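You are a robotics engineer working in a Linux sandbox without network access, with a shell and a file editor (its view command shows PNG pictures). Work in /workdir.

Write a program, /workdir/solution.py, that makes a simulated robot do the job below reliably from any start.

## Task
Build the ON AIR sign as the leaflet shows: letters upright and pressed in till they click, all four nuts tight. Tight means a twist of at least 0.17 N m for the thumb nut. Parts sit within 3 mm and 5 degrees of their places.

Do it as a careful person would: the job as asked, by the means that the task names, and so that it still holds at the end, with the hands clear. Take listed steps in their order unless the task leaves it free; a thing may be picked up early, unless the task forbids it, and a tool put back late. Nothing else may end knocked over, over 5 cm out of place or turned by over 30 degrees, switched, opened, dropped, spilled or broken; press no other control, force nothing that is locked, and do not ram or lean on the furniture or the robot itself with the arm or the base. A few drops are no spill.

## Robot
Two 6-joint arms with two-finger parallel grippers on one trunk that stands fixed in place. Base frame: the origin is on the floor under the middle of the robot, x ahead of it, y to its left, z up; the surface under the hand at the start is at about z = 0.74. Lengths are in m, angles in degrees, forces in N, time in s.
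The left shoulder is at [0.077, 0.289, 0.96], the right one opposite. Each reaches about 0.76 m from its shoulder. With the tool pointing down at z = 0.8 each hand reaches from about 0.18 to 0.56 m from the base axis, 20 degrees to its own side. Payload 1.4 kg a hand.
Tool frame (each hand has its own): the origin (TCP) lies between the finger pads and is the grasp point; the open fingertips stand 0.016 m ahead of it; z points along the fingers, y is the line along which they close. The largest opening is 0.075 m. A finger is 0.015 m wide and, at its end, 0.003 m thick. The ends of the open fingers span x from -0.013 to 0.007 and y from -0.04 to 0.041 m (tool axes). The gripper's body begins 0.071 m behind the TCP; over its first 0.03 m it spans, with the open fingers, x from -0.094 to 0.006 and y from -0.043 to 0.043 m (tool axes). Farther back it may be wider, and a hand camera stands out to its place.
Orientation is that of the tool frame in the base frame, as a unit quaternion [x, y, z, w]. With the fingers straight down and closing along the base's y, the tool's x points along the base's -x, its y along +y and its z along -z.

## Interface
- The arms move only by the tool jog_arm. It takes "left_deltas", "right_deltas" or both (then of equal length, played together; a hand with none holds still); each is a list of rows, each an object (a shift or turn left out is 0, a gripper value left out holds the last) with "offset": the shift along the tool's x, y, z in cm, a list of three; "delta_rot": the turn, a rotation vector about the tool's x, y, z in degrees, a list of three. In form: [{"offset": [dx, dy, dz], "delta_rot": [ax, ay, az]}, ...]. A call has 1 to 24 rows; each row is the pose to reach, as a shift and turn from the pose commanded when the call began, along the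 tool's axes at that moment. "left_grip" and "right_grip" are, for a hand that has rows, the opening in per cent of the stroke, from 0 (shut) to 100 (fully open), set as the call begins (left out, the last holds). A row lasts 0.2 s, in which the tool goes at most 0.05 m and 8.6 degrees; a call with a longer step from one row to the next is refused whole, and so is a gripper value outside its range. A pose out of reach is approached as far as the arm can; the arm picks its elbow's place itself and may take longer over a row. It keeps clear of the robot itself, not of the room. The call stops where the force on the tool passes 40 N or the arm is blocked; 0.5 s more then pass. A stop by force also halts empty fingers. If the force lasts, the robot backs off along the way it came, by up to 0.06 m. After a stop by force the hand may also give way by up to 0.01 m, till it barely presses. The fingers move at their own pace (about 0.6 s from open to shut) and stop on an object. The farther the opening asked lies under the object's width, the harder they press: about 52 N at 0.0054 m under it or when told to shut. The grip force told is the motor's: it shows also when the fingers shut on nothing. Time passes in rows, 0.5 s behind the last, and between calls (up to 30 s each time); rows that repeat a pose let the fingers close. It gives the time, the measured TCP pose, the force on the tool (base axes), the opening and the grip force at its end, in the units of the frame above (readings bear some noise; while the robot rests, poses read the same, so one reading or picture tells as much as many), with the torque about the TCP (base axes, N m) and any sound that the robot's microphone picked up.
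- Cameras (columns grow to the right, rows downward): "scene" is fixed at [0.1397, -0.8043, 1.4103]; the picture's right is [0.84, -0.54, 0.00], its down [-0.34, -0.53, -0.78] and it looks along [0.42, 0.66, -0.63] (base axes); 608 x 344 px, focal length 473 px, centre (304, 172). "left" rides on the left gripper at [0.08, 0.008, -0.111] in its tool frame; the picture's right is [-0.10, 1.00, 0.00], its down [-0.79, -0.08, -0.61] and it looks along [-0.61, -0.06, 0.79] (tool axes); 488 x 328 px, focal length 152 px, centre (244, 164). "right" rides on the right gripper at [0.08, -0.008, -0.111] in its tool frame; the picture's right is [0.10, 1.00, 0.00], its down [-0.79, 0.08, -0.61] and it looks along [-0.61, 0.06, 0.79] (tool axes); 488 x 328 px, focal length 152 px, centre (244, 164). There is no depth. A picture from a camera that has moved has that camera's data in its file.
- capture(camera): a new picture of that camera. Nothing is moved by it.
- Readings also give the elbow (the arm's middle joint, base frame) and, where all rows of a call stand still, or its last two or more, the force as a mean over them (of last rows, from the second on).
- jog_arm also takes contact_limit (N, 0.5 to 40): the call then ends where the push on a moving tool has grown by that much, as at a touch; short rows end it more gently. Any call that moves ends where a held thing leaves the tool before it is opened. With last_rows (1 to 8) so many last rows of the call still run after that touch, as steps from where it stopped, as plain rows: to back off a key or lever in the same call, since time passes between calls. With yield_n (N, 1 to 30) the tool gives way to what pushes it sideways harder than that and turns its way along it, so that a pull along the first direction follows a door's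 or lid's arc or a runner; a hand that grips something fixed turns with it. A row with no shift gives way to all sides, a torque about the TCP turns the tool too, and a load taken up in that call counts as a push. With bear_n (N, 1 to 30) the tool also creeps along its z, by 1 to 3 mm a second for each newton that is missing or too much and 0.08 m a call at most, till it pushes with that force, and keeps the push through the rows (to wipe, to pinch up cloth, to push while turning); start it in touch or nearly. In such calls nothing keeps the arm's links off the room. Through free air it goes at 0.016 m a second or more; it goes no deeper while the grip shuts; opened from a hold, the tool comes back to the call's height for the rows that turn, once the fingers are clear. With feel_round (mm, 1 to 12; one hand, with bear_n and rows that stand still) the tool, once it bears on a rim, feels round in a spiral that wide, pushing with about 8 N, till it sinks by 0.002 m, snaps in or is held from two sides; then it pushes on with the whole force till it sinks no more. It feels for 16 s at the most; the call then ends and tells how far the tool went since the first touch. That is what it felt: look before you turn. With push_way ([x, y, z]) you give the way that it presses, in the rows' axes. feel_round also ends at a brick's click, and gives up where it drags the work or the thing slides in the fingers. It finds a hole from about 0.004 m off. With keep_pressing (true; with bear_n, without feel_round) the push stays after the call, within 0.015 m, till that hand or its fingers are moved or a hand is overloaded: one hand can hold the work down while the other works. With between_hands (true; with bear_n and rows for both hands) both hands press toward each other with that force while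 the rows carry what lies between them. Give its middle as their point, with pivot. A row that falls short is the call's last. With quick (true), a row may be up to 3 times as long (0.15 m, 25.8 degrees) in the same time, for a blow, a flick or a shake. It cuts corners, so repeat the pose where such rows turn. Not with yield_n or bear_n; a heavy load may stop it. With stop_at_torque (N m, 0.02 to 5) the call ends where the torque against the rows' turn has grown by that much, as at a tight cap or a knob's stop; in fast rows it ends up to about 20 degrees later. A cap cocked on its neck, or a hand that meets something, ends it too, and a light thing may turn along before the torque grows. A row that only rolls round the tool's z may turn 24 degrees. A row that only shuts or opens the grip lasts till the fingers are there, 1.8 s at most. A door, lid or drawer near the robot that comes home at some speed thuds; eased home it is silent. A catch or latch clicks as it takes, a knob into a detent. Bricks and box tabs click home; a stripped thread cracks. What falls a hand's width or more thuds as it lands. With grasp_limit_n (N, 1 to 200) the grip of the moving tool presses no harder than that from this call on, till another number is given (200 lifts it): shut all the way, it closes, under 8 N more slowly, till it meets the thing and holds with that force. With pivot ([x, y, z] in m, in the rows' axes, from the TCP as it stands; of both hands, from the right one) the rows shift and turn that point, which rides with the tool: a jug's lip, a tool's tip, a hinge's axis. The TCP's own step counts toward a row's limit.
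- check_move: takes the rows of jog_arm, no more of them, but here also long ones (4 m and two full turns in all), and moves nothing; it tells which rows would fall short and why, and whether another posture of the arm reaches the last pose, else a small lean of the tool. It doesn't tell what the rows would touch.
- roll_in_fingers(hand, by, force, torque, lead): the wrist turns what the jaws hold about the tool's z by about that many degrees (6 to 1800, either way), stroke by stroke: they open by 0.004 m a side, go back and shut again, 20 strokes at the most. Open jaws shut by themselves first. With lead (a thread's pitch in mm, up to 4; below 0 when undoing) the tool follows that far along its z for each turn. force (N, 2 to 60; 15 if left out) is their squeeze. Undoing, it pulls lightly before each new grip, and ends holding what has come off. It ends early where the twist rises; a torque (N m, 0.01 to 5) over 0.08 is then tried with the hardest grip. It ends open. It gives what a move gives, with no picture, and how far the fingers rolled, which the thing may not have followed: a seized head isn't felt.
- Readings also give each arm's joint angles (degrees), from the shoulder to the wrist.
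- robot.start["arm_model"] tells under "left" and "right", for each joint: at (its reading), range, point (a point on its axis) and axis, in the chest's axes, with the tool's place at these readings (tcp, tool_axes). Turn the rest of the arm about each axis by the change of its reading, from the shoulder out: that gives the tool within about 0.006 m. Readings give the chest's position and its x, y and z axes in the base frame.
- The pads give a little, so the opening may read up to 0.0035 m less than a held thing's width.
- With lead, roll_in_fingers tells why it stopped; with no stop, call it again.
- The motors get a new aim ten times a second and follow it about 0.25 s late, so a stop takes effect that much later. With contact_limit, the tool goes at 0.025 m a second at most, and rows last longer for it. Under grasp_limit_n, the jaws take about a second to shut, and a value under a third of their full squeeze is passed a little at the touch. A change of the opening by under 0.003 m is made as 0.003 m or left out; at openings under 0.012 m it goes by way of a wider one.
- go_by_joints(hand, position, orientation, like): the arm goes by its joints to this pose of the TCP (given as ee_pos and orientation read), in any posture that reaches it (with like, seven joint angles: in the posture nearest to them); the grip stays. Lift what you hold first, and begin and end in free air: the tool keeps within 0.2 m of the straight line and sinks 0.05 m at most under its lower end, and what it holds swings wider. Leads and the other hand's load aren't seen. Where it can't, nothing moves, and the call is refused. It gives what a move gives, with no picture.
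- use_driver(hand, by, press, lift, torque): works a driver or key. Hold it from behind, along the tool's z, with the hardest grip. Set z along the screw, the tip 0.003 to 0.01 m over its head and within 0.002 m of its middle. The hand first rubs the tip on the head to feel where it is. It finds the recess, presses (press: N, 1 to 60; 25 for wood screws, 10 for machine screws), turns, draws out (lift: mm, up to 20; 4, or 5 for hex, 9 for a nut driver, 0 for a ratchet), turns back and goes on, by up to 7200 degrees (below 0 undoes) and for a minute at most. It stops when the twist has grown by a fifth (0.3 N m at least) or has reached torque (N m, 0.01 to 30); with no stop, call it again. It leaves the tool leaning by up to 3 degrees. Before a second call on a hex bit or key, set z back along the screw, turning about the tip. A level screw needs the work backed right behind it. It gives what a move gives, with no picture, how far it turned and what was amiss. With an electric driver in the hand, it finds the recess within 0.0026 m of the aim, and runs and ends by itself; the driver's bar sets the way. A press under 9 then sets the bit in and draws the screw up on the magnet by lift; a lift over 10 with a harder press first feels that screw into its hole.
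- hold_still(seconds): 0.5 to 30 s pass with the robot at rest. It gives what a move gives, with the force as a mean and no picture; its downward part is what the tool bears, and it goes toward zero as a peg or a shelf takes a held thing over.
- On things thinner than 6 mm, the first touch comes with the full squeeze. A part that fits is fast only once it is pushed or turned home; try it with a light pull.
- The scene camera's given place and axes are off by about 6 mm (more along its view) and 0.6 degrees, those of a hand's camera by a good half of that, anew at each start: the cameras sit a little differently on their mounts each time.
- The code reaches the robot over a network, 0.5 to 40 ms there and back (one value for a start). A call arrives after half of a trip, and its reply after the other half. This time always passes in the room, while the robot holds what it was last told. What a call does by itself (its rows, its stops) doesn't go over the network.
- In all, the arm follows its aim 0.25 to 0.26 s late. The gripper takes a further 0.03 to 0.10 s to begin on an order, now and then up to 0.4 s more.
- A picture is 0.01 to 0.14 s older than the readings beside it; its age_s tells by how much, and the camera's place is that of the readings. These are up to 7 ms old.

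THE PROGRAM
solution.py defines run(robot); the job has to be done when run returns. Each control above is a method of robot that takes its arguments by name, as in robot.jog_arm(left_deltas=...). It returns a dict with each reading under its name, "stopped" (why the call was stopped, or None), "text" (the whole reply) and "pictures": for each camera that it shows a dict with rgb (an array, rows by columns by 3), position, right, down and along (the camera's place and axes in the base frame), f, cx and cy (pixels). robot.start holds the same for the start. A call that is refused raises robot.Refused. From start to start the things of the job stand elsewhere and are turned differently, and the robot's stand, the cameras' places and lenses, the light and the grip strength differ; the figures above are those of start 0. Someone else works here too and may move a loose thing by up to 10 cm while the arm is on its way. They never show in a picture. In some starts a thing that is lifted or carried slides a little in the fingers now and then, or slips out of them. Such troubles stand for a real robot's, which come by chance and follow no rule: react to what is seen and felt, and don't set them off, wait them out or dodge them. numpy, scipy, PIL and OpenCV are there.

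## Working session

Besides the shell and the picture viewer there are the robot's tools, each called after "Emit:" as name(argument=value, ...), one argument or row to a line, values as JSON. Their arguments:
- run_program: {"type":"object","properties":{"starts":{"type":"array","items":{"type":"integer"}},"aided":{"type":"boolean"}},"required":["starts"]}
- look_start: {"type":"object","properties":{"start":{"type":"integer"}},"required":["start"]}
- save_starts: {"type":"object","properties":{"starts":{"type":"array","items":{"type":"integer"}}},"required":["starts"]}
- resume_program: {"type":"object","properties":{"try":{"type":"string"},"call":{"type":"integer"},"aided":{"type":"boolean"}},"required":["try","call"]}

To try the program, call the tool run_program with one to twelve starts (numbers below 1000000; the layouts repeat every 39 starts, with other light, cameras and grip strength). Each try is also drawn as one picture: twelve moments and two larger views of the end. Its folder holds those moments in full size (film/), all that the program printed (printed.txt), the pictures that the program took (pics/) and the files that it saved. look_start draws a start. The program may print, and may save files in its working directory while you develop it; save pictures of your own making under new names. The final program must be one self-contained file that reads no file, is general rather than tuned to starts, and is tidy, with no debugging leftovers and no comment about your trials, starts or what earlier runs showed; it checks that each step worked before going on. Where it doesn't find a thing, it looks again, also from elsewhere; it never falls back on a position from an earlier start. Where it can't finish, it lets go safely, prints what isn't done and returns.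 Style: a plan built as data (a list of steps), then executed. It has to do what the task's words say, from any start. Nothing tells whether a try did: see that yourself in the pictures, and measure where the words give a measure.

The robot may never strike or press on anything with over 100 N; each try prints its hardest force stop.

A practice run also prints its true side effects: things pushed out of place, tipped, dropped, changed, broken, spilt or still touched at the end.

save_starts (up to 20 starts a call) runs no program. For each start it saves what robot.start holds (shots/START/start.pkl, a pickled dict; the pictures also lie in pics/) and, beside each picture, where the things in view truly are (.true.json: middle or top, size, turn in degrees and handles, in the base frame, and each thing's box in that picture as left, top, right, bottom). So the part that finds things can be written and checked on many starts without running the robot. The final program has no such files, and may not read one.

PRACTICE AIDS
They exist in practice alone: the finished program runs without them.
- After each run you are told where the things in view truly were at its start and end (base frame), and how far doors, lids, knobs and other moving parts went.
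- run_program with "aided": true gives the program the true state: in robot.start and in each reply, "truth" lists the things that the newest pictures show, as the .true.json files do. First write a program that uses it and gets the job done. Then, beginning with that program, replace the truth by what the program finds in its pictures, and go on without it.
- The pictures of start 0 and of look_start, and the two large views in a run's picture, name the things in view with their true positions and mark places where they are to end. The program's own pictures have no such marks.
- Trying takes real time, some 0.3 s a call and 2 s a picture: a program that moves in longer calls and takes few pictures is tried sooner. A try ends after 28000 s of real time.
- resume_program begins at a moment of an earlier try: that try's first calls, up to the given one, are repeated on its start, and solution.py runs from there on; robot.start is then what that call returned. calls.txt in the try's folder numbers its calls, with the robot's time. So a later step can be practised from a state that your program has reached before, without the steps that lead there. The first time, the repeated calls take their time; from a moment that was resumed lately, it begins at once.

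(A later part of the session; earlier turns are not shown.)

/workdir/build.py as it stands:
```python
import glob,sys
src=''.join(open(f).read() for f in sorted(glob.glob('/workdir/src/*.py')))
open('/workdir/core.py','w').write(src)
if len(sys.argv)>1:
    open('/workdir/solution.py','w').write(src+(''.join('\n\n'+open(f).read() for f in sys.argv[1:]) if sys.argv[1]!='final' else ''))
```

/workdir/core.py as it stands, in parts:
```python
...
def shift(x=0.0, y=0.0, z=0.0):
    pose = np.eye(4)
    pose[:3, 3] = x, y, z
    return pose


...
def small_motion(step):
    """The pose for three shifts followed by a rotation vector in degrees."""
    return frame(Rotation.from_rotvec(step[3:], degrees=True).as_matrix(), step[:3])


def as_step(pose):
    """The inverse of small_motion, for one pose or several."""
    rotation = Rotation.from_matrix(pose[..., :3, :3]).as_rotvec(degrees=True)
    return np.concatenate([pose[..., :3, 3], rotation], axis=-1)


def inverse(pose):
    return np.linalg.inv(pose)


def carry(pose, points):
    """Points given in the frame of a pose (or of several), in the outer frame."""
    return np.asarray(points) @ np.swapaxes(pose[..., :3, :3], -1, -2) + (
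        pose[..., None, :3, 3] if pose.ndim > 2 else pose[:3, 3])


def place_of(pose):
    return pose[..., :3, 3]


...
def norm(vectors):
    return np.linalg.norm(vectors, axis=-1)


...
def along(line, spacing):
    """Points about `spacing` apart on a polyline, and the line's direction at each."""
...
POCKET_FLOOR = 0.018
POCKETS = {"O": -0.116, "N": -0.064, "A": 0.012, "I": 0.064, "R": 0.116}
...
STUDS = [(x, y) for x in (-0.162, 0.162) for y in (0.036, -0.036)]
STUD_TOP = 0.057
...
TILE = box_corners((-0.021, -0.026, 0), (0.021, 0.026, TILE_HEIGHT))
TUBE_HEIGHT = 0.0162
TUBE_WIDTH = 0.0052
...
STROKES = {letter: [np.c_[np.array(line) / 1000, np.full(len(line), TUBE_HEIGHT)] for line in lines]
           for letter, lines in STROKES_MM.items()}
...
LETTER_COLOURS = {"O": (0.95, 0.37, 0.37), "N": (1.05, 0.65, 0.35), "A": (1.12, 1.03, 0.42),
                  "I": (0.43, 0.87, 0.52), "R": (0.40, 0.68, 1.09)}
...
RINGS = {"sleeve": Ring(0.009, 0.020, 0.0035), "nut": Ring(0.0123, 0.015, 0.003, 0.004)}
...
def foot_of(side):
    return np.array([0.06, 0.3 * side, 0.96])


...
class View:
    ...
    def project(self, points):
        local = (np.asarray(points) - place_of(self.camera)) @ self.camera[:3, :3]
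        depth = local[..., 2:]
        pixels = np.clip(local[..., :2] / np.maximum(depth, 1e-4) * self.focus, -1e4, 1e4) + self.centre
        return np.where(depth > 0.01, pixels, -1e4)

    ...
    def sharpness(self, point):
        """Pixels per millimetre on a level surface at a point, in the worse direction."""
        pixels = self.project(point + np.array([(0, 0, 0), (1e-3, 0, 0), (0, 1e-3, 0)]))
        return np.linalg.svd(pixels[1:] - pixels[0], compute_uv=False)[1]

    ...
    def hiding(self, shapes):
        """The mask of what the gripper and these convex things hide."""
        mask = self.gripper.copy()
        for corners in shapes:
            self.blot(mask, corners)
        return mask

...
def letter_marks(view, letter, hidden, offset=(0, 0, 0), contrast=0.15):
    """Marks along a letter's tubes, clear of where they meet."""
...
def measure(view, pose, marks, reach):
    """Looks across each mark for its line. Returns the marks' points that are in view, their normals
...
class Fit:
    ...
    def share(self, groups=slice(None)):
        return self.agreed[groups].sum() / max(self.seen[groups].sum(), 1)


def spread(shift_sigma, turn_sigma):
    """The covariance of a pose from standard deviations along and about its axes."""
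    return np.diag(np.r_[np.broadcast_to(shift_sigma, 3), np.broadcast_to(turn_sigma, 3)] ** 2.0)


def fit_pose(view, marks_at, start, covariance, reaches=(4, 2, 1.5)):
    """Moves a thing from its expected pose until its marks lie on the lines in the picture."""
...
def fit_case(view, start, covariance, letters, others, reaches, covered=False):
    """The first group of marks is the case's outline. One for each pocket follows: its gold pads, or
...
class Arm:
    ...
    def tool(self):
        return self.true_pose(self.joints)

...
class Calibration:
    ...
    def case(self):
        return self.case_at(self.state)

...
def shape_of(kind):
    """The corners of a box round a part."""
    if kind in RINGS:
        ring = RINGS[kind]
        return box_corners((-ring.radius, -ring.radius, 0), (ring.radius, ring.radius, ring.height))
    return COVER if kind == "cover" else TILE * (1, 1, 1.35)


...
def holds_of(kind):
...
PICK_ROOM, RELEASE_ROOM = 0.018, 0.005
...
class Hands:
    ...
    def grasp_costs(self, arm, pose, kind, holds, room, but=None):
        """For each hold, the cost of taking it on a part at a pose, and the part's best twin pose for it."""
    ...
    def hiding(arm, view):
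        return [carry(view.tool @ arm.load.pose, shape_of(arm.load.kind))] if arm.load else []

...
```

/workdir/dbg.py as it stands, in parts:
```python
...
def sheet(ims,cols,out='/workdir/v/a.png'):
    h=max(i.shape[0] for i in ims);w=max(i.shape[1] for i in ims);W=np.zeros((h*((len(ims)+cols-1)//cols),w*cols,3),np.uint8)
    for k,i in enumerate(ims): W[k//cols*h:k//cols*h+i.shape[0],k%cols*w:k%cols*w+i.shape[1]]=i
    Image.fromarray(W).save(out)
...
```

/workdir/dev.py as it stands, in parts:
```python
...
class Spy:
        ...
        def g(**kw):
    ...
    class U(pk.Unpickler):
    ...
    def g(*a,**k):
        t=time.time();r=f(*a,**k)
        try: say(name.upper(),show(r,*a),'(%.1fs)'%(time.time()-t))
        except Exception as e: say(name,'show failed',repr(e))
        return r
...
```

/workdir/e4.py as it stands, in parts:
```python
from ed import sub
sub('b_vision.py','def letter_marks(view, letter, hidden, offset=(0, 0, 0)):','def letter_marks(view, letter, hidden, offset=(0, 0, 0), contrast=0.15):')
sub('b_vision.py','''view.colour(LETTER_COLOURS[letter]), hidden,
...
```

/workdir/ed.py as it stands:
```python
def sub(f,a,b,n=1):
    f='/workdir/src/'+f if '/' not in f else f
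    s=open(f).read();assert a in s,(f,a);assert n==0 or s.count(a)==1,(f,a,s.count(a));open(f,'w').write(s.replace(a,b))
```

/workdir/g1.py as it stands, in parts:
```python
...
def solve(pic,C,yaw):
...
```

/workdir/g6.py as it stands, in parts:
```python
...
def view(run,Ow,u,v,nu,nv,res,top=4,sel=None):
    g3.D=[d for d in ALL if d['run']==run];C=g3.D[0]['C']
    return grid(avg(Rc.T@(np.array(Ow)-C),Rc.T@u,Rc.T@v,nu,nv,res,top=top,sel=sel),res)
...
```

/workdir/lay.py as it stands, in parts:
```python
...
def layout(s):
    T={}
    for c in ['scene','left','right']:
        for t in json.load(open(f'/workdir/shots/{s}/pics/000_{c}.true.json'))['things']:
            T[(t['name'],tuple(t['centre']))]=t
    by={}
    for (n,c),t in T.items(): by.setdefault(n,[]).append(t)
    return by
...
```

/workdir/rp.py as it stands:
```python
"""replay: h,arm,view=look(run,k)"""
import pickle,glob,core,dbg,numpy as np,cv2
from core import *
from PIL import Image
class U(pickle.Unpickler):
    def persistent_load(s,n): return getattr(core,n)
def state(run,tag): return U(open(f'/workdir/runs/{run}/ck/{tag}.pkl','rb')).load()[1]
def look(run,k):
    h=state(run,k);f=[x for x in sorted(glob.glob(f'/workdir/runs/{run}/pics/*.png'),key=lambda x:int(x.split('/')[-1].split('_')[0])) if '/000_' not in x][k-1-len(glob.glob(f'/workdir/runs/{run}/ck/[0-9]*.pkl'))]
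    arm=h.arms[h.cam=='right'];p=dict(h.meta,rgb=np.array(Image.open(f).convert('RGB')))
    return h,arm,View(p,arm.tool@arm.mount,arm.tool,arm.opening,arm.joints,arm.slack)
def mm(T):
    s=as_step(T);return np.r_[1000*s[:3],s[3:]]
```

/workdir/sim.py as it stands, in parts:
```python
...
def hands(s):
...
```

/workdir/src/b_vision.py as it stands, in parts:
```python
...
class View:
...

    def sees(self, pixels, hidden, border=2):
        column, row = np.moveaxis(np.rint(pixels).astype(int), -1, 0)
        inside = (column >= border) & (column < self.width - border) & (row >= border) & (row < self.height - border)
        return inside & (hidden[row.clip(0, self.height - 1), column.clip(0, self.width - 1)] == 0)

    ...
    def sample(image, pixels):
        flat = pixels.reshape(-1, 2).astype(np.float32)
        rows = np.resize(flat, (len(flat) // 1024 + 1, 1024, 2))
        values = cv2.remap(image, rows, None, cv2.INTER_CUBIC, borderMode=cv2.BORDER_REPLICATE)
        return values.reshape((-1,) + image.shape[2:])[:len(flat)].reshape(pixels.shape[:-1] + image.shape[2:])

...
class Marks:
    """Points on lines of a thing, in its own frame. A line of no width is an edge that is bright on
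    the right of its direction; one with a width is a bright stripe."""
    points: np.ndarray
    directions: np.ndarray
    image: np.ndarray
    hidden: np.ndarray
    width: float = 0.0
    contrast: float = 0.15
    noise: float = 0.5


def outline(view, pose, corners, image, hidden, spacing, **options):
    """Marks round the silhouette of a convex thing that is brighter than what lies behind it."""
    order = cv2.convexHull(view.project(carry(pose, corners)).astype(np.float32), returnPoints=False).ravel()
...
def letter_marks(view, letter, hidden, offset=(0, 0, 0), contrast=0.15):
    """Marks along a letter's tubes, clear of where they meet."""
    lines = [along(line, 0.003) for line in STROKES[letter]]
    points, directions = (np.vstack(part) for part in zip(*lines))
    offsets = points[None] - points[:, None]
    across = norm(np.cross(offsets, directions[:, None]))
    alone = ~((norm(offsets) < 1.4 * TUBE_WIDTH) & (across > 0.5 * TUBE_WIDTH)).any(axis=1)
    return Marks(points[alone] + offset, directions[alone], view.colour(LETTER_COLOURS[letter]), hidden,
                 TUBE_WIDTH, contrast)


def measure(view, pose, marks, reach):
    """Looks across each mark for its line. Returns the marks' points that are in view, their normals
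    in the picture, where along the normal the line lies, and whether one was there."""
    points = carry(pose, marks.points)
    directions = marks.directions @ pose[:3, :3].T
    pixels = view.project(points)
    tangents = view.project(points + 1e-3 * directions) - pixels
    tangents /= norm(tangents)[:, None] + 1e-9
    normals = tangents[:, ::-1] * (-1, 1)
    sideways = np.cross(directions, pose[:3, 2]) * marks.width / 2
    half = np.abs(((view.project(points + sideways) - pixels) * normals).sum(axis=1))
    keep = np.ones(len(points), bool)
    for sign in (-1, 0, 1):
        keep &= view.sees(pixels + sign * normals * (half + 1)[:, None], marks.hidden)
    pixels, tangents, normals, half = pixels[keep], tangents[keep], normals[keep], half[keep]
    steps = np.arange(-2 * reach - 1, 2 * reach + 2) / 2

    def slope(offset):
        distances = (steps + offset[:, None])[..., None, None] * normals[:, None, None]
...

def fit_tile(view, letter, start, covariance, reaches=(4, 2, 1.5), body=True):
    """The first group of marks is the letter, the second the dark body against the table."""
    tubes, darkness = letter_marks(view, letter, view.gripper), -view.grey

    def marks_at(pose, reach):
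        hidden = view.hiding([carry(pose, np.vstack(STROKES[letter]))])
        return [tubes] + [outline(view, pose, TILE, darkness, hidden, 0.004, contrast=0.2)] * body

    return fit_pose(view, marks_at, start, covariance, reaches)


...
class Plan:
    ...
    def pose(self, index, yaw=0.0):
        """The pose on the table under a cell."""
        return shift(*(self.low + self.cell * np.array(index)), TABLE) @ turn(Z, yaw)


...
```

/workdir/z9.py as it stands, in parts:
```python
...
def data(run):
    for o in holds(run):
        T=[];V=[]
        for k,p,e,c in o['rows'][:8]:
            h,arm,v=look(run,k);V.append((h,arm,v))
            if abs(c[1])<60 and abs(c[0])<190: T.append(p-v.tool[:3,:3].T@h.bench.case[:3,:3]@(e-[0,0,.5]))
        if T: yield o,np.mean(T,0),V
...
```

```bash
cd /workdir && cat > c9.py <<'E'
from sim import *
for s in range(39):
    h=hands(s);b=h.bench;o=[]
    def need(kind,seat):
        H=holds_of(kind);best=(99,0)
        for a in h.arms:
            c,_=h.grasp_costs(a,b.case@seat,kind,H,RELEASE_ROOM)
            for ci,hi in zip(c,H):
                if ci<2.5: best=min(best,(abs(hi.pitch),norm((place_of(b.case@seat)-foot_of(a.side))[:2])))
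        return '%2d'%best[0]
    r=[min(norm((place_of(b.case@shift(x))-foot_of(a.side))[:2]) for a in h.arms) for x in POCKETS.values()]
    print(s,'tiles',*[need(k,shift(x,0,POCKET_FLOOR)) for k,x in POCKETS.items()],'r %.2f'%max(r),'sleeves',*[need('sleeve',shift(*xy,STUD_TOP)) for xy in STUDS],end=' | ' if s%2==0 else '\n')
E
python3 c9.py
```

```text
0 tiles 10 10  0  0  0 r 0.53 sleeves 10  0  0  0 | 1 tiles  0  0  0  0  0 r 0.43 sleeves  0  0  0  0
2 tiles  0  0  0  0  0 r 0.41 sleeves  0  0  0  0 | 3 tiles  0  0  0  0  0 r 0.45 sleeves  0  0  0  0
4 tiles  0  0  0  0  0 r 0.42 sleeves  0  0  0  0 | 5 tiles  0  0  0  0  0 r 0.40 sleeves  0  0  0  0
6 tiles  0  0  0  0  0 r 0.49 sleeves  0  0  0  0 | 7 tiles  0  0  0  0  0 r 0.47 sleeves  0  0  0  0
8 tiles  0  0  0  0  0 r 0.44 sleeves  0  0  0  0 | 9 tiles  0  0  0  0  0 r 0.47 sleeves  0  0  0  0
10 tiles  0  0  0  0  0 r 0.50 sleeves  0  0  0  0 | 11 tiles  0  0  0  0  0 r 0.44 sleeves  0  0  0  0
12 tiles  0  0  0  0  0 r 0.43 sleeves  0  0  0  0 | 13 tiles 17 10  0  0  0 r 0.54 sleeves 10  0  0  0
14 tiles  5  0  0  0  0 r 0.51 sleeves  0  0  0  0 | 15 tiles  0  0  0  0  0 r 0.46 sleeves  0  0  0  0
16 tiles  0  0  0  0  0 r 0.46 sleeves  0  0  0  0 | 17 tiles  0  0  0  5  5 r 0.52 sleeves  0  0  0  0
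18 tiles  0  0  0  0  0 r 0.44 sleeves  0  0  0  0 | 19 tiles  0  0  0  0  0 r 0.49 sleeves  0  0  0  0
20 tiles  0  5  0  0  0 r 0.52 sleeves  0  0  0  0 | 21 tiles  0  0 17 17 10 r 0.55 sleeves  0  0  5  0
22 tiles  0  0  0  0  0 r 0.44 sleeves  0  0  0  0 | 23 tiles  0  0  0  0  0 r 0.48 sleeves  0  0  0  0
24 tiles  0  0  0  0  0 r 0.38 sleeves  0  0  0  0 | 25 tiles  0  0  0  0  0 r 0.49 sleeves  0  0  0  0
26 tiles 10  5  0  0  0 r 0.53 sleeves  5  0  0  0 | 27 tiles  0  0  0  0  0 r 0.42 sleeves  0  0  0  0
28 tiles  0  0  0  0  0 r 0.44 sleeves  0  0  0  0 | 29 tiles  0  0  0  0  0 r 0.45 sleeves  0  0  0  0
30 tiles  0  0  0  0  0 r 0.50 sleeves  0  0  0  0 | 31 tiles  0  0  0  0  0 r 0.41 sleeves  0  0  0  0
32 tiles  0  0  0  0  0 r 0.42 sleeves  0  0  0  0 | 33 tiles  0  0  5  0  0 r 0.52 sleeves  0  0  0  0
34 tiles  0  0  0  0  0 r 0.42 sleeves  0  0  0  0 | 35 tiles  0  0  0  0  0 r 0.41 sleeves  0  0  0  0
36 tiles  0  0  0  0  0 r 0.38 sleeves  0  0  0  0 | 37 tiles  0  0  0  0  0 r 0.50 sleeves  0  0  0  0
38 tiles  0  0  0  0  0 r 0.49 sleeves  0  0  0  0 | 
```

```bash
cd /workdir && python3 - <<'E'
from ed import sub
sub('b_vision.py','''    the right of its direction; one with a width is a bright stripe."""''','''    the right of its direction; one with a width is a bright stripe, flat or round like a tube."""''')
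sub('b_vision.py','''    noise: float = 0.5


def outline''','''    noise: float = 0.5
    round: bool = False


def outline''')
sub('b_vision.py','''                 TUBE_WIDTH, contrast)''','''                 TUBE_WIDTH, contrast, round=True)''')
sub('b_vision.py','''    sideways = np.cross(directions, pose[:3, 2]) * marks.width / 2
''','''    sideways = np.cross(directions, place_of(view.camera) - points if marks.round else pose[:3, 2])
    sideways *= marks.width / 2 / (norm(sideways)[:, None] + 1e-9)
''')
E
python3 build.py; python3 z9.py 052_start2 052_start21 052_start6; ls runs | grep start4 | tr '\n' ' '; for r in 034 035 036 037; do ls runs/${r}_start4/ck | wc -l; done
```

```text
start2 O  0 prior [1.1 0.8 3.3] old [0.1 0.3 3.3] new [-0.2  0.6  3.2] +- [0.1 0.2 0. ] [29] [29]
start2 N  -5 prior [-0.9  1.   2.1] old [-0.4  0.4  2.1] new [-0.2  0.9  2.1] +- [0.1 0.  0. ] [18] [18]
start2 A  5 prior [-0.6  1.2  0.1] old [-0.4  1.8  0.1] new [-0.5  1.5  0.1] +- [0.  0.1 0. ] [8] [8]
start21 O  0 prior [ 1.2 -0.3  0.9] old [ 1.1 -0.6  1. ] new [ 0.7 -0.5  0.9] +- [0.1 0.  0. ] [27] [27]
start21 N  33 prior [ 0.8 -0.4  1.5] old [-2.8 -0.4  1.4] new [ 0.3 -0.4  1.5] +- [0.4 0.  0. ] [7] [18]
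start21 N  5 prior [1.8 0.4 0.7] old [1.9 0.3 0.7] new [1.6 0.3 0.7] +- [0. 0. 0.] [18] [18]
start21 A  17 prior [0.1 2.4 0.8] old [0.2 1.6 0.8] new [0.1 1.6 0.8] +- [0. 0. 0.] [9] [9]
start21 I  33 prior [1.3 0.4 0.8] old [7.4 0.2 1. ] new [3.8 0.4 0.9] +- [0.3 0.  0. ] [9] [10]
start21 I  25 prior [-1.  -0.6  0.7] old [ 1.5 -0.6  0.7] new [-0.2 -0.6  0.7] +- [0.1 0.  0. ] [8] [8]
start6 O  47 prior [-0.2 -1.9  4.2] old [ 1.8 -2.4  4.4] new [ 1.5 -1.9  4.3] +- [0.5 0.  0. ] [6] [31]
005_start4 006_start4 007_start4 017_start4 018_start4 019_start4 020_start4 021_start4 022_start4 023_start4 024_start4 025_start4 026_start4 027_start4 028_start4 029_start4 030_start4 031_start4 032_start4 033_start4 034_start4 035_start4 036_start4 037_start4 038_start4 039_start4 040_start4 041_start4 042_start4 043_start4 044_start4 045_start4 046_start4 047_start4 048_start4 049_start4 050_start4 051_start4 45
15
8
4
```

```bash
cd /workdir && cat > z10.py <<'E'
from rp import *
import sys,glob,collections
np.set_printoptions(precision=2,suppress=True,linewidth=220)
R=collections.defaultdict(list);res=collections.defaultdict(lambda:collections.defaultdict(list))
for run in sys.argv[1:]:
    for k in sorted(int(f.split('/')[-1][:-4]) for f in glob.glob(f'runs/{run}/ck/[0-9]*.pkl')):
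        try: h,arm,v=look(run,k)
        except Exception as e: continue
        b=h.bench
        if b.case is None: continue
        L=[p[0] if isinstance(p,tuple) else p.kind for p in b.fitted];L=[l for l in L if l in POCKETS]
        if not L or getattr(b,'cover',None) is not None or not b.cover_in_stand: continue
        hid=h.hiding(arm,v)
        f=fit_case(v,b.case,spread(.003,.7),L,hid,(5,3,2,1.5))
        if f.agreed[0]<40 or f.share()<.8: continue
        for l in L:
            st=f.pose@shift(POCKETS[l],0,POCKET_FLOOR)
            if v.sharpness(place_of(st))<.55: continue
            m=letter_marks(v,l,v.hiding(hid));g=fit_pose(v,lambda p,r:[m],st,spread((.003,.003,1e-5),(.01,.01,3)),(3,2,1.5))
            if g.agreed[0]>.8*len(m.points):
                R[l].append(mm(inverse(st)@g.pose))
                P,n,t,fo=measure(v,st,m,2)
                for p,nn,tt,ff in zip(P,n,t,fo):
                    if ff:
                        i=int(np.argmin(norm(m.points-p)));d=np.cross([0,0,1],m.directions[i]);u=v.project(carry(st,p));s=(v.project(carry(st,p+1e-3*d))-u)@nn
                        res[l][i].append((tt-u@nn)/s)
for l,o in R.items():
    print(l,len(o),np.mean(o,0)[[0,1,5]],'+-',np.std(o,0)[[0,1,5]])
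    m=letter_marks(v,l,None)
    print('   ',' '.join('(%.0f,%.0f)%.1f'%(*(1000*m.points[i,:2]),np.median(r)) for i,r in sorted(res[l].items())))
E
python3 z10.py 029_start4 030_start4 031_start4 032_start4 033_start4 034_start4 052_start2 052_start21 2>&1 | tail -12
```

```text
O 44 [-0.02  0.    0.46] +- [0.07 0.14 0.72]
    (12,1)-0.5 (12,3)0.1 (11,6)0.1 (11,8)0.1 (9,11)0.1 (7,14)0.2 (5,16)0.1 (2,18)0.2 (-2,18)0.2 (-5,16)0.1 (-7,14)-0.0 (-9,11)-0.0 (-11,8)-0.1 (-11,6)-0.0 (-12,3)0.1 (-12,1)-0.0 (-12,-1)-0.0 (-12,-3)0.1 (-11,-6)0.0 (-11,-8)0.0 (-9,-11)0.1 (-7,-14)0.1 (-5,-16)0.0 (-2,-18)0.1 (2,-18)0.1 (5,-16)-0.0 (7,-14)0.1 (9,-11)0.1 (11,-8)0.1 (11,-6)0.0 (12,-3)0.1 (12,-1)-0.3
N 20 [ 0.03 -0.05  0.07] +- [0.1  0.19 0.34]
    (-11,-16)-0.0 (-11,-13)-0.0 (-11,-10)-0.1 (-11,-7)-0.0 (-11,-5)0.0 (-11,-2)0.1 (-11,1)0.2 (-2,4)0.2 (-1,1)0.0 (1,-1)-0.0 (2,-4)-0.2 (11,-2)-0.3 (11,1)-0.2 (11,5)-0.1 (11,8)-0.0 (11,10)-0.0 (11,14)-0.0 (11,16)0.0
I 1 [ 0.03  0.92 -0.18] +- [0. 0. 0.]
    (0,-10)-0.0 (0,-7)0.0 (0,-5)-0.0 (0,-2)-0.0 (0,1)-0.1 (0,5)-0.1 (0,8)-0.0 (0,10)0.0 (-6,18)1.3 (6,18)0.8 (-6,-18)1.1 (6,-18)0.7
A 4 [0.19 0.37 0.5 ] +- [0.03 0.15 0.13]
    (-12,-17)-0.3 (-12,-14)-0.3 (-10,-11)-0.2 (-6,3)-0.1 (-5,6)0.1 (4,6)0.3 (6,3)0.3 (10,-11)0.3 (12,-14)0.5 (12,-17)0.6
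```

```bash
cd /workdir && cp -r src src_052 && python3 - <<'E'
from ed import sub
sub('b_vision.py','''def fit_tile(view, letter, start, covariance, reaches=(4, 2, 1.5), body=True):
    """The first group of marks is the letter, the second the dark body against the table."""
    tubes, darkness = letter_marks(view, letter, view.gripper), -view.grey

    def marks_at(pose, reach):
        hidden = view.hiding([carry(pose, np.vstack(STROKES[letter]))])
        return [tubes] + [outline(view, pose, TILE, darkness, hidden, 0.004, contrast=0.2)] * body

    return fit_pose(view, marks_at, start, covariance, reaches)
''','''def fit_tile(view, letter, start, covariance, hidden, blurs=(1.5, 0.7, 0, 0, 0)):
    """Moves a tile until its letter, drawn as round tubes, best explains the picture's colour. Returns
    its pose, the share of the contrast left unexplained, and what the picture tells of the pose."""
    pixels, rays = view.window(carry(start, TILE * (1.2, 1.2, 1.5)))
    beads = np.vstack([along(line, 0.0008)[0] for line in STROKES[letter]] + STROKES[letter])
    seen, colour = view.sees(pixels, hidden), view.sample(view.colour(LETTER_COLOURS[letter]), pixels)
    pose, prior, probes = start, inverse(covariance), np.array([1e-4] * 3 + [0.2] * 3)
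    pixel = norm(place_of(start - view.camera)) * np.sqrt(norm(np.cross(rays[0, 1] - rays[0, 0], rays[1, 0] - rays[0, 0])))

    def drawn(at, blur):
        offsets = carry(at, beads) - place_of(view.camera)
        gaps = np.sqrt((norm(offsets) ** 2 - (rays @ offsets.T) ** 2).min(axis=-1).clip(0))
        return cv2.GaussianBlur(np.clip((TUBE_WIDTH / 2 - gaps) / pixel + 0.5, 0, 1), (0, 0), np.hypot(blur, 0.8)), gaps

    for blur in blurs:
        tubes, gaps = drawn(pose, blur)
        use = seen & (gaps < TUBE_WIDTH + (1 + blur) * pixel)
        if tubes[use].sum() < max(0.5 * tubes.sum(), 8):
            return start, 1.0, np.zeros((6, 6))
        shown = (cv2.GaussianBlur(colour, (0, 0), blur) if blur else colour)[use]
        gain, base = np.polyfit(tubes[use], shown, 1)
        error = shown - gain * tubes[use] - base
        slopes = gain * np.array([(drawn(pose @ small_motion(step), blur)[0] - tubes)[use] for step in np.diag(probes)]).T / probes
        weighted = slopes.T / (error ** 2 + 2 * error.var() + 1e-4) / 3
        pull = weighted @ error - prior @ as_step(inverse(start) @ pose)
        pose = pose @ small_motion(np.linalg.solve(weighted @ slopes + prior, pull))
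    return pose, error.var() / shown.var() if gain > 0.3 else 1.0, weighted @ slopes
''')
sub('b_vision.py','''    def sees(self, pixels, hidden, border=2):''','''    def window(self, points):
        """The pixels of a box round some points, and their lines of sight."""
        outer = self.project(points).clip(-50, (self.width + 50, self.height + 50))
        pixels = np.stack(np.meshgrid(*(np.arange(int(a) - 1, int(b) + 3) for a, b in zip(outer.min(axis=0), outer.max(axis=0)))), axis=-1)
        rays = np.dstack([(pixels - self.centre) / self.focus, np.ones(pixels.shape[:2])]) @ self.camera[:3, :3].T
        return pixels, rays / norm(rays)[..., None]

    def sees(self, pixels, hidden, border=2):''')
E
python3 build.py; cat > z11.py <<'E'
from z9 import *
import time
for run in sys.argv[1:]:
    for o,t,V in data(run):
        if o['kind'] in RINGS: continue
        first=V[0][1].load;R=first.pose[:3,:3].copy();p0=first.pose.copy()
        closing=np.abs(p0[1,:3])>.7
        for sz in (.0002,.0015):
            E=[];U=[];t0=time.time()
            for h,arm,v in V:
                p,u,I=fit_tile(v,o['kind'],v.tool@p0,spread(np.where(closing,.0005,(.002,.002,sz)),np.where(closing,1,.5)),np.zeros_like(v.gripper))
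                q=inverse(v.tool)@p;E.append(np.r_[R.T@(1000*place_of(q)-t),mm(inverse(p0)@q)[3:]]);U.append(u)
            print(run[4:],o['kind'],o['pitch'],'prior',R.T@(1000*place_of(p0)-t),'new',np.mean(E,0),'+-',np.std(E,0)[:3],'%.2f %.2fs'%(np.mean(U),(time.time()-t0)/len(V)))
E
python3 z11.py 052_start2 052_start21 052_start6
```

```text
start2 O  0 prior [1.1 0.8 3.3] new [-0.2  0.6  3.3  0.  -0.7  0.2] +- [0.  0.2 0. ] 0.12 0.07s
start2 O  0 prior [1.1 0.8 3.3] new [-0.3  0.6  3.5  0.  -0.6  0.2] +- [0.1 0.2 0.1] 0.12 0.07s
start2 N  -5 prior [-0.9  1.   2.1] new [-0.2  1.   2.2 -0.  -0.3  0.2] +- [0.1 0.  0. ] 0.15 0.07s
start2 N  -5 prior [-0.9  1.   2.1] new [-1.8  1.1  4.7 -0.1  0.9  0.3] +- [0.2 0.  0.1] 0.13 0.07s
start2 A  5 prior [-0.6  1.2  0.1] new [-0.4  0.7  0.2 -0.2 -0.   0. ] +- [0.  0.2 0. ] 0.20 0.04s
start2 A  5 prior [-0.6  1.2  0.1] new [-0.6 -1.4  2.6 -0.4 -0.1  0. ] +- [0.1 0.2 0.5] 0.17 0.04s
start21 O  0 prior [ 1.2 -0.3  0.9] new [ 0.7 -0.5  1.1  0.3 -1.3  0. ] +- [0. 0. 0.] 0.06 0.04s
start21 O  0 prior [ 1.2 -0.3  0.9] new [ 0.  -0.4  1.9  0.4 -0.8 -0. ] +- [0.  0.  0.1] 0.06 0.04s
start21 N  33 prior [ 0.8 -0.4  1.5] new [ 0.5 -0.2  1.6 -0.  -1.2  0. ] +- [0.3 0.1 0. ] 0.20 0.03s
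start21 N  33 prior [ 0.8 -0.4  1.5] new [-1.9 -0.2  2.7 -0.  -0.9  0.1] +- [0.6 0.1 0.4] 0.18 0.03s
start21 N  5 prior [1.8 0.4 0.7] new [ 1.5  0.5  0.9 -0.1 -1.1 -0.1] +- [0. 0. 0.] 0.13 0.04s
start21 N  5 prior [1.8 0.4 0.7] new [-1.3  0.5  3.9 -0.   0.2  0.2] +- [0.2 0.  0.2] 0.10 0.04s
start21 A  17 prior [0.1 2.4 0.8] new [ 0.1  0.9  0.9  0.1 -0.   0. ] +- [0.1 0.2 0. ] 0.22 0.03s
start21 A  17 prior [0.1 2.4 0.8] new [-0.  -0.7  2.2  0.2 -0.  -0. ] +- [0.  0.3 0.4] 0.20 0.04s
start21 I  33 prior [1.3 0.4 0.8] new [ 3.6 -0.   1.1  0.1 -0.7 -0. ] +- [0.3 0.1 0. ] 0.18 0.03s
start21 I  33 prior [1.3 0.4 0.8] new [-1.2  0.4  3.2  0.1 -1.2  0.1] +- [0.3 0.1 0.2] 0.11 0.03s
start21 I  25 prior [-1.  -0.6  0.7] new [-0.3 -0.2  0.9 -0.2 -0.9  0.1] +- [0.1 0.2 0. ] 0.14 0.03s
start21 I  25 prior [-1.  -0.6  0.7] new [-2.8 -0.4  2.5 -0.2 -1.3  0.1] +- [0.1 0.1 0.2] 0.10 0.03s
start6 O  47 prior [-0.2 -1.9  4.2] new [-1.3 -2.   3.9  0.4  1.  -0. ] +- [0.6 0.1 0.1] 0.11 0.03s
start6 O  47 prior [-0.2 -1.9  4.2] new [ 1.4 -2.2  3.4  0.5  0.9 -0. ] +- [0.5 0.2 0.2] 0.10 0.03s
```

```bash
cd /workdir && python3 - <<'E'
from ed import sub
sub('b_vision.py','''    def drawn(at, blur):
        offsets = carry(at, beads) - place_of(view.camera)
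        gaps = np.sqrt((norm(offsets) ** 2 - (rays @ offsets.T) ** 2).min(axis=-1).clip(0))
        return cv2.GaussianBlur(np.clip((TUBE_WIDTH / 2 - gaps) / pixel + 0.5, 0, 1), (0, 0), np.hypot(blur, 0.8)), gaps

    for blur in blurs:
        tubes, gaps = drawn(pose, blur)
        use = seen & (gaps < TUBE_WIDTH + (1 + blur) * pixel)
        if tubes[use].sum() < max(0.5 * tubes.sum(), 8):
            return start, 1.0, np.zeros((6, 6))
        shown = (cv2.GaussianBlur(colour, (0, 0), blur) if blur else colour)[use]
        gain, base = np.polyfit(tubes[use], shown, 1)
        error = shown - gain * tubes[use] - base
        slopes = gain * np.array([(drawn(pose @ small_motion(step), blur)[0] - tubes)[use] for step in np.diag(probes)]).T / probes
        weighted = slopes.T / (error ** 2 + 2 * error.var() + 1e-4) / 3
        pull = weighted @ error - prior @ as_step(inverse(start) @ pose)
        pose = pose @ small_motion(np.linalg.solve(weighted @ slopes + prior, pull))
    return pose, error.var() / shown.var() if gain > 0.3 else 1.0, weighted @ slopes
''','''    def gaps_at(at):
        offsets = carry(at, beads) - place_of(view.camera)
        return np.sqrt((norm(offsets) ** 2 - (rays @ offsets.T) ** 2).min(axis=-1).clip(0))

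    def drawn(gaps, blur):
        return cv2.GaussianBlur(np.clip((TUBE_WIDTH / 2 - gaps) / pixel + 0.5, 0, 1), (0, 0), np.hypot(blur, 0.8))

    for blur in blurs:
        gaps = gaps_at(pose)
        tubes, use = drawn(gaps, blur), seen & (gaps < TUBE_WIDTH + (1 + blur) * pixel)
        if tubes[use].sum() < max(0.5 * tubes.sum(), 8):
            return start, 1.0, np.zeros((6, 6))
        shown = (cv2.GaussianBlur(colour, (0, 0), blur) if blur else colour)[use]
        layers = np.stack([tubes, drawn(gaps - 0.3 * pixel, blur) - tubes, drawn(gaps, blur + 0.5) - tubes, np.ones_like(tubes)], axis=-1)[use]
        shares = np.linalg.lstsq(layers, shown, rcond=None)[0]
        error = shown - layers @ shares
        slopes = shares[0] * np.array([(drawn(gaps_at(pose @ small_motion(step)), blur) - tubes)[use] for step in np.diag(probes)]).T / probes
        slopes -= layers @ np.linalg.lstsq(layers, slopes, rcond=None)[0]
        weighted = slopes.T / (error ** 2 + 2 * error.var() + 1e-4) / 3
        pull = weighted @ error - prior @ as_step(inverse(start) @ pose)
        pose = pose @ small_motion(np.linalg.solve(weighted @ slopes + prior, pull))
    global DBG;DBG=shares,use,shown,error
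    return pose, error.var() / shown.var() if shares[0] > 0.3 else 1.0, weighted @ slopes
''')
E
python3 build.py; cat > z12.py <<'E'
from z9 import *
ims=[]
for run in sys.argv[1:]:
    for o,t,V in data(run):
        if o['kind'] in RINGS: continue
        first=V[0][1].load;R=first.pose[:3,:3].copy();p0=first.pose.copy();closing=np.abs(p0[1,:3])>.7
        h,arm,v=V[1]
        for sz in (.0015,.0002):
            p,u,I=fit_tile(v,o['kind'],v.tool@p0,spread(np.where(closing,.0005,(.002,.002,sz)),np.where(closing,1,.5)),np.zeros_like(v.gripper))
            if sz>.001: print(o['kind'],o['pitch'],'loose',R.T@(1000*place_of(inverse(v.tool)@p)-t),'%.2f'%u,end=' ')
        sh,use,shown,err=core.DBG;print('tight',R.T@(1000*place_of(inverse(v.tool)@p)-t),'%.2f'%u,np.round(sh,2).tolist())
        px,_=v.window(carry(v.tool@p0,TILE*(1.2,1.2,1.5)));a=v.sample(v.rgb,px)*.8;E=np.zeros(use.shape);E[use]=err
        b=np.dstack([.5+2*E]*3);im=(np.clip(np.vstack([a,b]),0,1)*255).astype(np.uint8);ims.append(cv2.resize(im,None,fx=3,fy=3,interpolation=cv2.INTER_NEAREST))
dbg.sheet(ims,5)
E
python3 z12.py 052_start2 052_start21 052_start6
```

```text
O  0 loose [0.2 0.4 2.8] 0.07 tight [-0.2  0.4  3.2] 0.07 [0.87, 0.91, 3.23, 0.05]
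N  -5 loose [-1.4  1.   3.6] 0.07 tight [-0.4  0.9  2.2] 0.08 [0.89, 1.34, 3.03, 0.09]
A  5 loose [-0.5 -0.8  1.3] 0.15 tight [-0.4  0.3  0.1] 0.16 [0.82, 1.16, 2.73, 0.07]
O  0 loose [ 0.2 -0.5  1.7] 0.05 tight [ 0.8 -0.5  1. ] 0.05 [0.96, 0.71, 1.97, 0.01]
N  33 loose [-1.2 -0.3  2.5] 0.18 tight [ 0.8 -0.4  1.6] 0.20 [0.56, 0.45, 1.13, 0.04]
N  5 loose [-0.3  0.5  2.7] 0.09 tight [1.5 0.5 0.8] 0.11 [0.88, 1.13, 1.72, 0.03]
A  17 loose [-0.  -0.5  1.6] 0.24 tight [0.  0.5 0.8] 0.26 [0.72, 0.88, 0.89, 0.03]
I  33 loose [-0.3  0.3  2.7] 0.11 tight [3.3 0.1 1. ] 0.15 [0.47, 0.6, 0.38, 0.04]
I  25 loose [-2.1 -0.5  2. ] 0.09 tight [-0.3 -0.3  0.9] 0.11 [0.56, 0.6, 0.84, 0.04]
O  47 loose [-0.2 -2.2  3.7] 0.07 tight [-2. -2.  4.] 0.07 [0.43, -0.59, 1.73, -0.0]
```

View /workdir/v/a.png

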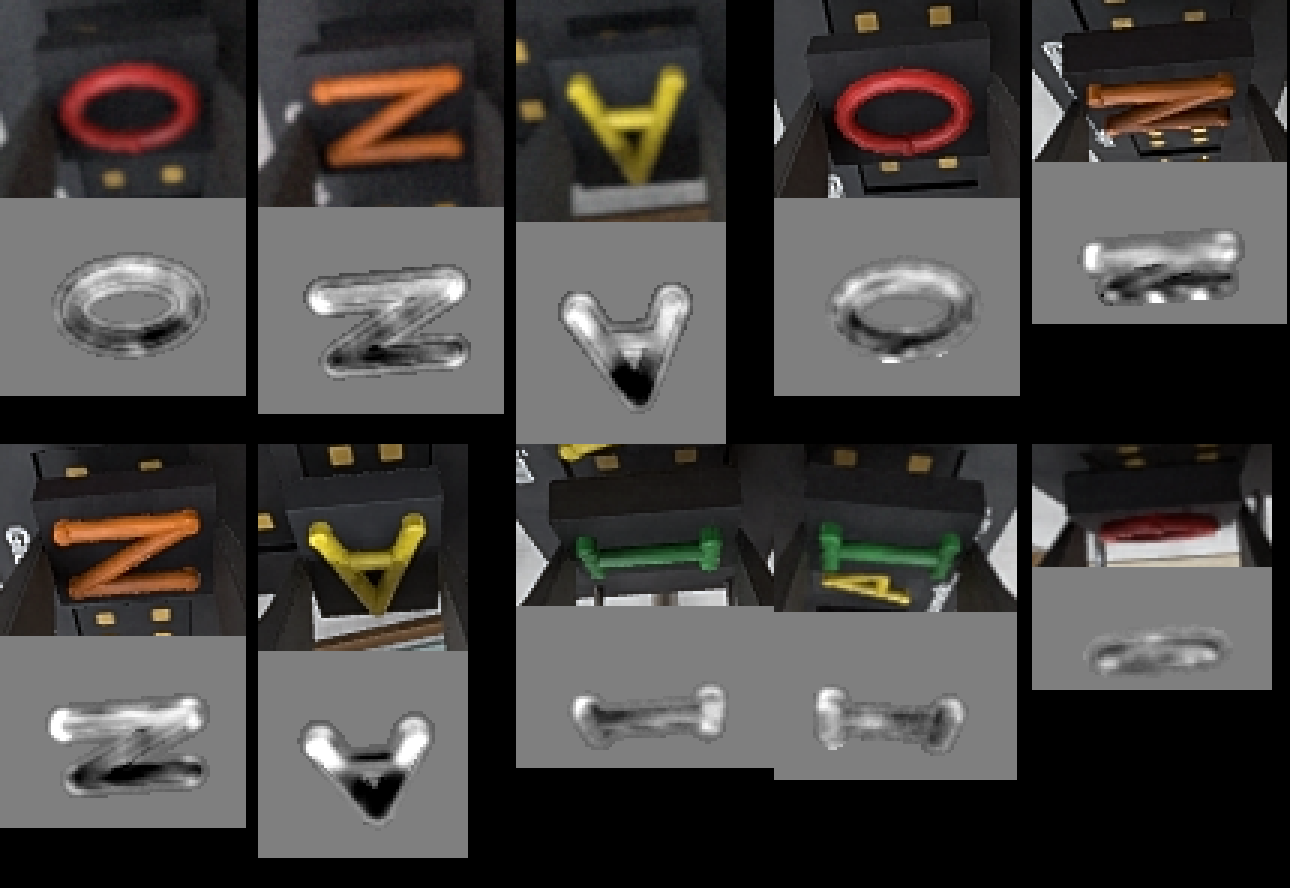

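```bash
cd /workdir && python3 - <<'E'
from ed import sub
sub('b_vision.py','''        layers = np.stack([tubes, drawn(gaps - 0.3 * pixel, blur) - tubes, drawn(gaps, blur + 0.5) - tubes, np.ones_like(tubes)], axis=-1)[use]
''','''        shading = tubes[..., None] * (pixels - np.average(pixels[use], axis=0, weights=tubes[use]))
        layers = np.dstack([tubes, shading, drawn(gaps - 0.3 * pixel, blur) - tubes, drawn(gaps, blur + 0.5) - tubes, seen])[use]
''')
E
python3 build.py; python3 z11.py 052_start2 052_start21 052_start6 | cut -c1-150
```

```text
start2 O  0 prior [1.1 0.8 3.3] new [ 0.1  0.5  3.1 -0.3 -0.9  0.5] +- [0.1 0.2 0. ] 0.03 0.07s
start2 O  0 prior [1.1 0.8 3.3] new [ 0.6  0.4  2.6 -0.4 -1.4  0.5] +- [0.2 0.2 0.2] 0.03 0.07s
start2 N  -5 prior [-0.9  1.   2.1] new [-0.2  0.7  2.2 -0.1  0.1  0.3] +- [0.1 0.1 0. ] 0.04 0.08s
start2 N  -5 prior [-0.9  1.   2.1] new [-1.5  0.8  4.1 -0.2  1.4  0.3] +- [0.2 0.  0.1] 0.03 0.08s
start2 A  5 prior [-0.6  1.2  0.1] new [-0.4  0.9  0.2 -1.   0.   0.1] +- [0.  0.1 0.1] 0.05 0.04s
start2 A  5 prior [-0.6  1.2  0.1] new [-0.6 -0.1  1.6 -0.6  0.1  0.1] +- [0.1 0.4 0.6] 0.04 0.04s
start21 O  0 prior [ 1.2 -0.3  0.9] new [ 1.  -0.5  1.   0.2 -1.9  0.1] +- [0.1 0.  0. ] 0.01 0.04s
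start21 O  0 prior [ 1.2 -0.3  0.9] new [ 0.6 -0.5  1.4  0.3 -1.4  0.2] +- [0.1 0.  0.1] 0.01 0.04s
start21 N  33 prior [ 0.8 -0.4  1.5] new [ 1.6 -0.3  1.6  0.1 -2.1  0. ] +- [0.4 0.1 0. ] 0.09 0.04s
start21 N  33 prior [ 0.8 -0.4  1.5] new [-1.9 -0.3  3.2  0.1 -1.8  0.2] +- [0.3 0.1 0.2] 0.07 0.04s
start21 N  5 prior [1.8 0.4 0.7] new [ 1.8  0.3  0.9 -0.1 -1.5 -0. ] +- [0. 0. 0.] 0.04 0.05s
start21 N  5 prior [1.8 0.4 0.7] new [-0.8  0.2  3.6 -0.3 -0.1  0.1] +- [0.1 0.  0.1] 0.02 0.04s
start21 A  17 prior [0.1 2.4 0.8] new [0.1 1.8 0.9 0.4 0.  0.1] +- [0.  0.1 0. ] 0.08 0.04s
start21 A  17 prior [0.1 2.4 0.8] new [-0.  -0.2  2.5  0.6 -0.1  0.1] +- [0.  0.2 0.1] 0.06 0.04s
start21 I  33 prior [1.3 0.4 0.8] new [ 3.3  0.   1.1  0.  -0.8 -0.1] +- [0.2 0.1 0. ] 0.13 0.03s
start21 I  33 prior [1.3 0.4 0.8] new [-0.7  0.3  3.1  0.2 -1.2  0.1] +- [0.2 0.1 0.2] 0.09 0.04s
start21 I  25 prior [-1.  -0.6  0.7] new [-0.4 -0.1  1.  -0.1 -1.1  0.2] +- [0.1 0.2 0. ] 0.08 0.03s
start21 I  25 prior [-1.  -0.6  0.7] new [-2.5 -0.3  2.4 -0.2 -1.6  0.2] +- [0.1 0.1 0.1] 0.06 0.03s
start6 O  47 prior [-0.2 -1.9  4.2] new [-2.6 -2.1  4.   0.6 -0.6 -0. ] +- [0.4 0.1 0. ] 0.07 0.03s
start6 O  47 prior [-0.2 -1.9  4.2] new [ 0.  -2.3  3.5  0.7 -0.2 -0.1] +- [0.5 0.1 0.1] 0.07 0.03s
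```

```bash
cd /workdir && cat > z10.py <<'E'
from rp import *
import sys,glob,collections
np.set_printoptions(precision=2,suppress=True,linewidth=220)
for run in sys.argv[1:]:
    R=collections.defaultdict(list)
    for k in sorted(int(f.split('/')[-1][:-4]) for f in glob.glob(f'runs/{run}/ck/[0-9]*.pkl'))[:110]:
        h,arm,v=look(run,k);b=h.bench
        L=b.letters
        if not L: continue
        hid=h.hiding(arm,v);tiles=[carry(b.case@shift(POCKETS[l],0,POCKET_FLOOR),shape_of(l)) for l in L]
        f=fit_case(v,b.case,spread(.003,.7),[],hid+tiles,(5,3,2,1.5))
        if f.agreed[0]<45 or f.agreed[1:].sum()<14 or f.share()<.8: continue
        for l in L:
            st=f.pose@shift(POCKETS[l],0,POCKET_FLOOR)
            if v.sharpness(place_of(st))<.45: continue
            p,u,I=fit_tile(v,l,st,spread((.003,.003,1e-5),(.01,.01,3)),v.hiding(hid))
            if u<.15:
                s=carry(inverse(st),place_of(v.camera))-(0,0,TUBE_HEIGHT);R[l].append(np.r_[-s[:2]/s[2],mm(inverse(st)@p)[:2]])
    for l,o in R.items():
        o=np.array(o);n=len(o);A=np.r_[np.c_[np.ones(n),np.zeros(n),o[:,0]],np.c_[np.zeros(n),np.ones(n),o[:,1]]];y=np.r_[o[:,2],o[:,3]]
        c=np.linalg.lstsq(A,y,rcond=None)[0];print(run,l,n,'x,y,dz',c,'rms %.2f'%np.std(y-A@c),'tan spread',o[:,:2].std(0),'mean',o.mean(0))
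E
python3 z10.py 052_start2 052_start21 2>&1 | tail -12
```

```text
052_start2 O 13 x,y,dz [-0.44 -0.25  0.68] rms 0.12 tan spread [0.48 0.18] mean [-0.4   0.47 -0.71  0.08]
052_start2 N 13 x,y,dz [-0.28 -0.15  0.88] rms 0.13 tan spread [0.41 0.18] mean [-0.12  0.47 -0.39  0.27]
052_start21 O 5 x,y,dz [-0.2   0.08  0.43] rms 0.09 tan spread [0.49 0.25] mean [-0.47  0.68 -0.4   0.37]
052_start21 N 3 x,y,dz [-0.35  0.23  0.19] rms 0.10 tan spread [0.33 0.24] mean [-0.37  0.81 -0.42  0.39]
052_start21 A 1 x,y,dz [-0.    0.33  0.15] rms 0.00 tan spread [0. 0.] mean [0.44 0.47 0.06 0.4 ]
```

```bash
cd /workdir && python3 -c "
from lay import layout
L=layout(2)
for k in ['red letter tile','green letter tile','spacer sleeve','thumb nut','sign case','clear cover','cover stand']: print(L[k][0])
print(list(L))
"; grep -h "true" runs/052_start21/log.txt | grep "held" | sed -n '1p;7p' | cut -c1-200; grep -rh "0.766" runs/*/printed.txt | head -3 | cut -c1-300
```

```text
{'name': 'red letter tile', 'centre': [0.44, 0.135, 0.749], 'size': [0.042, 0.052, 0.019], 'yaw': 80.0, 'tilt': 0, 'foot_top_z': [0.74, 0.759], 'box': [357, 138, 387, 160]}
{'name': 'green letter tile', 'centre': [0.343, 0.355, 0.749], 'size': [0.042, 0.052, 0.019], 'yaw': -18.0, 'tilt': 0, 'foot_top_z': [0.74, 0.759], 'box': [465, 108, 488, 134]}
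{'name': 'spacer sleeve', 'centre': [0.252, 0.036, 0.75], 'size': [0.018, 0.018, 0.02], 'yaw': 129.0, 'tilt': 0, 'foot_top_z': [0.74, 0.76], 'box': [370, 56, 388, 68]}
{'name': 'thumb nut', 'centre': [0.365, -0.369, 0.747], 'size': [0.025, 0.025, 0.015], 'yaw': 90.0, 'tilt': 0, 'foot_top_z': [0.74, 0.755], 'box': [168, 97, 182, 110]}
{'name': 'sign case', 'centre': [0.357, -0.099, 0.768], 'size': [0.36, 0.108, 0.057], 'yaw': -91.0, 'tilt': 0, 'foot_top_z': [0.74, 0.797], 'box': [215, 73, 389, 143]}
{'name': 'clear cover', 'centre': [0.462, -0.104, 0.802], 'size': [0.36, 0.108, 0.005], 'yaw': -88.0, 'tilt': 90, 'foot_top_z': [0.748, 0.856], 'box': [207, 146, 374, 180]}
{'name': 'cover stand', 'centre': [0.462, -0.104, 0.752], 'size': [0.204, 0.056, 0.024], 'yaw': -88.0, 'tilt': 0, 'foot_top_z': [0.74, 0.764], 'box': [244, 138, 325, 163]}
['sign case', 'spacer sleeve', 'clear cover', 'red letter tile', 'orange letter tile', 'yellow letter tile', 'green letter tile', 'blue letter tile', 'thumb nut', 'cover stand']
LOOK held O [-1.42 -0.27 22.64] in case [-382.97 -104.63    0.36] lean 0.4 true [-383.81 -105.08    0.  ] 0 (0.3s)
LOOK case [-0.79  0.17 -0.26 -0.03] held N [ 8.19 -0.   27.1 ] in case [-301.38  117.56    1.24] lean 0.2 true [-304.32  113.83    0.  ] 0 (0.4s)
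```

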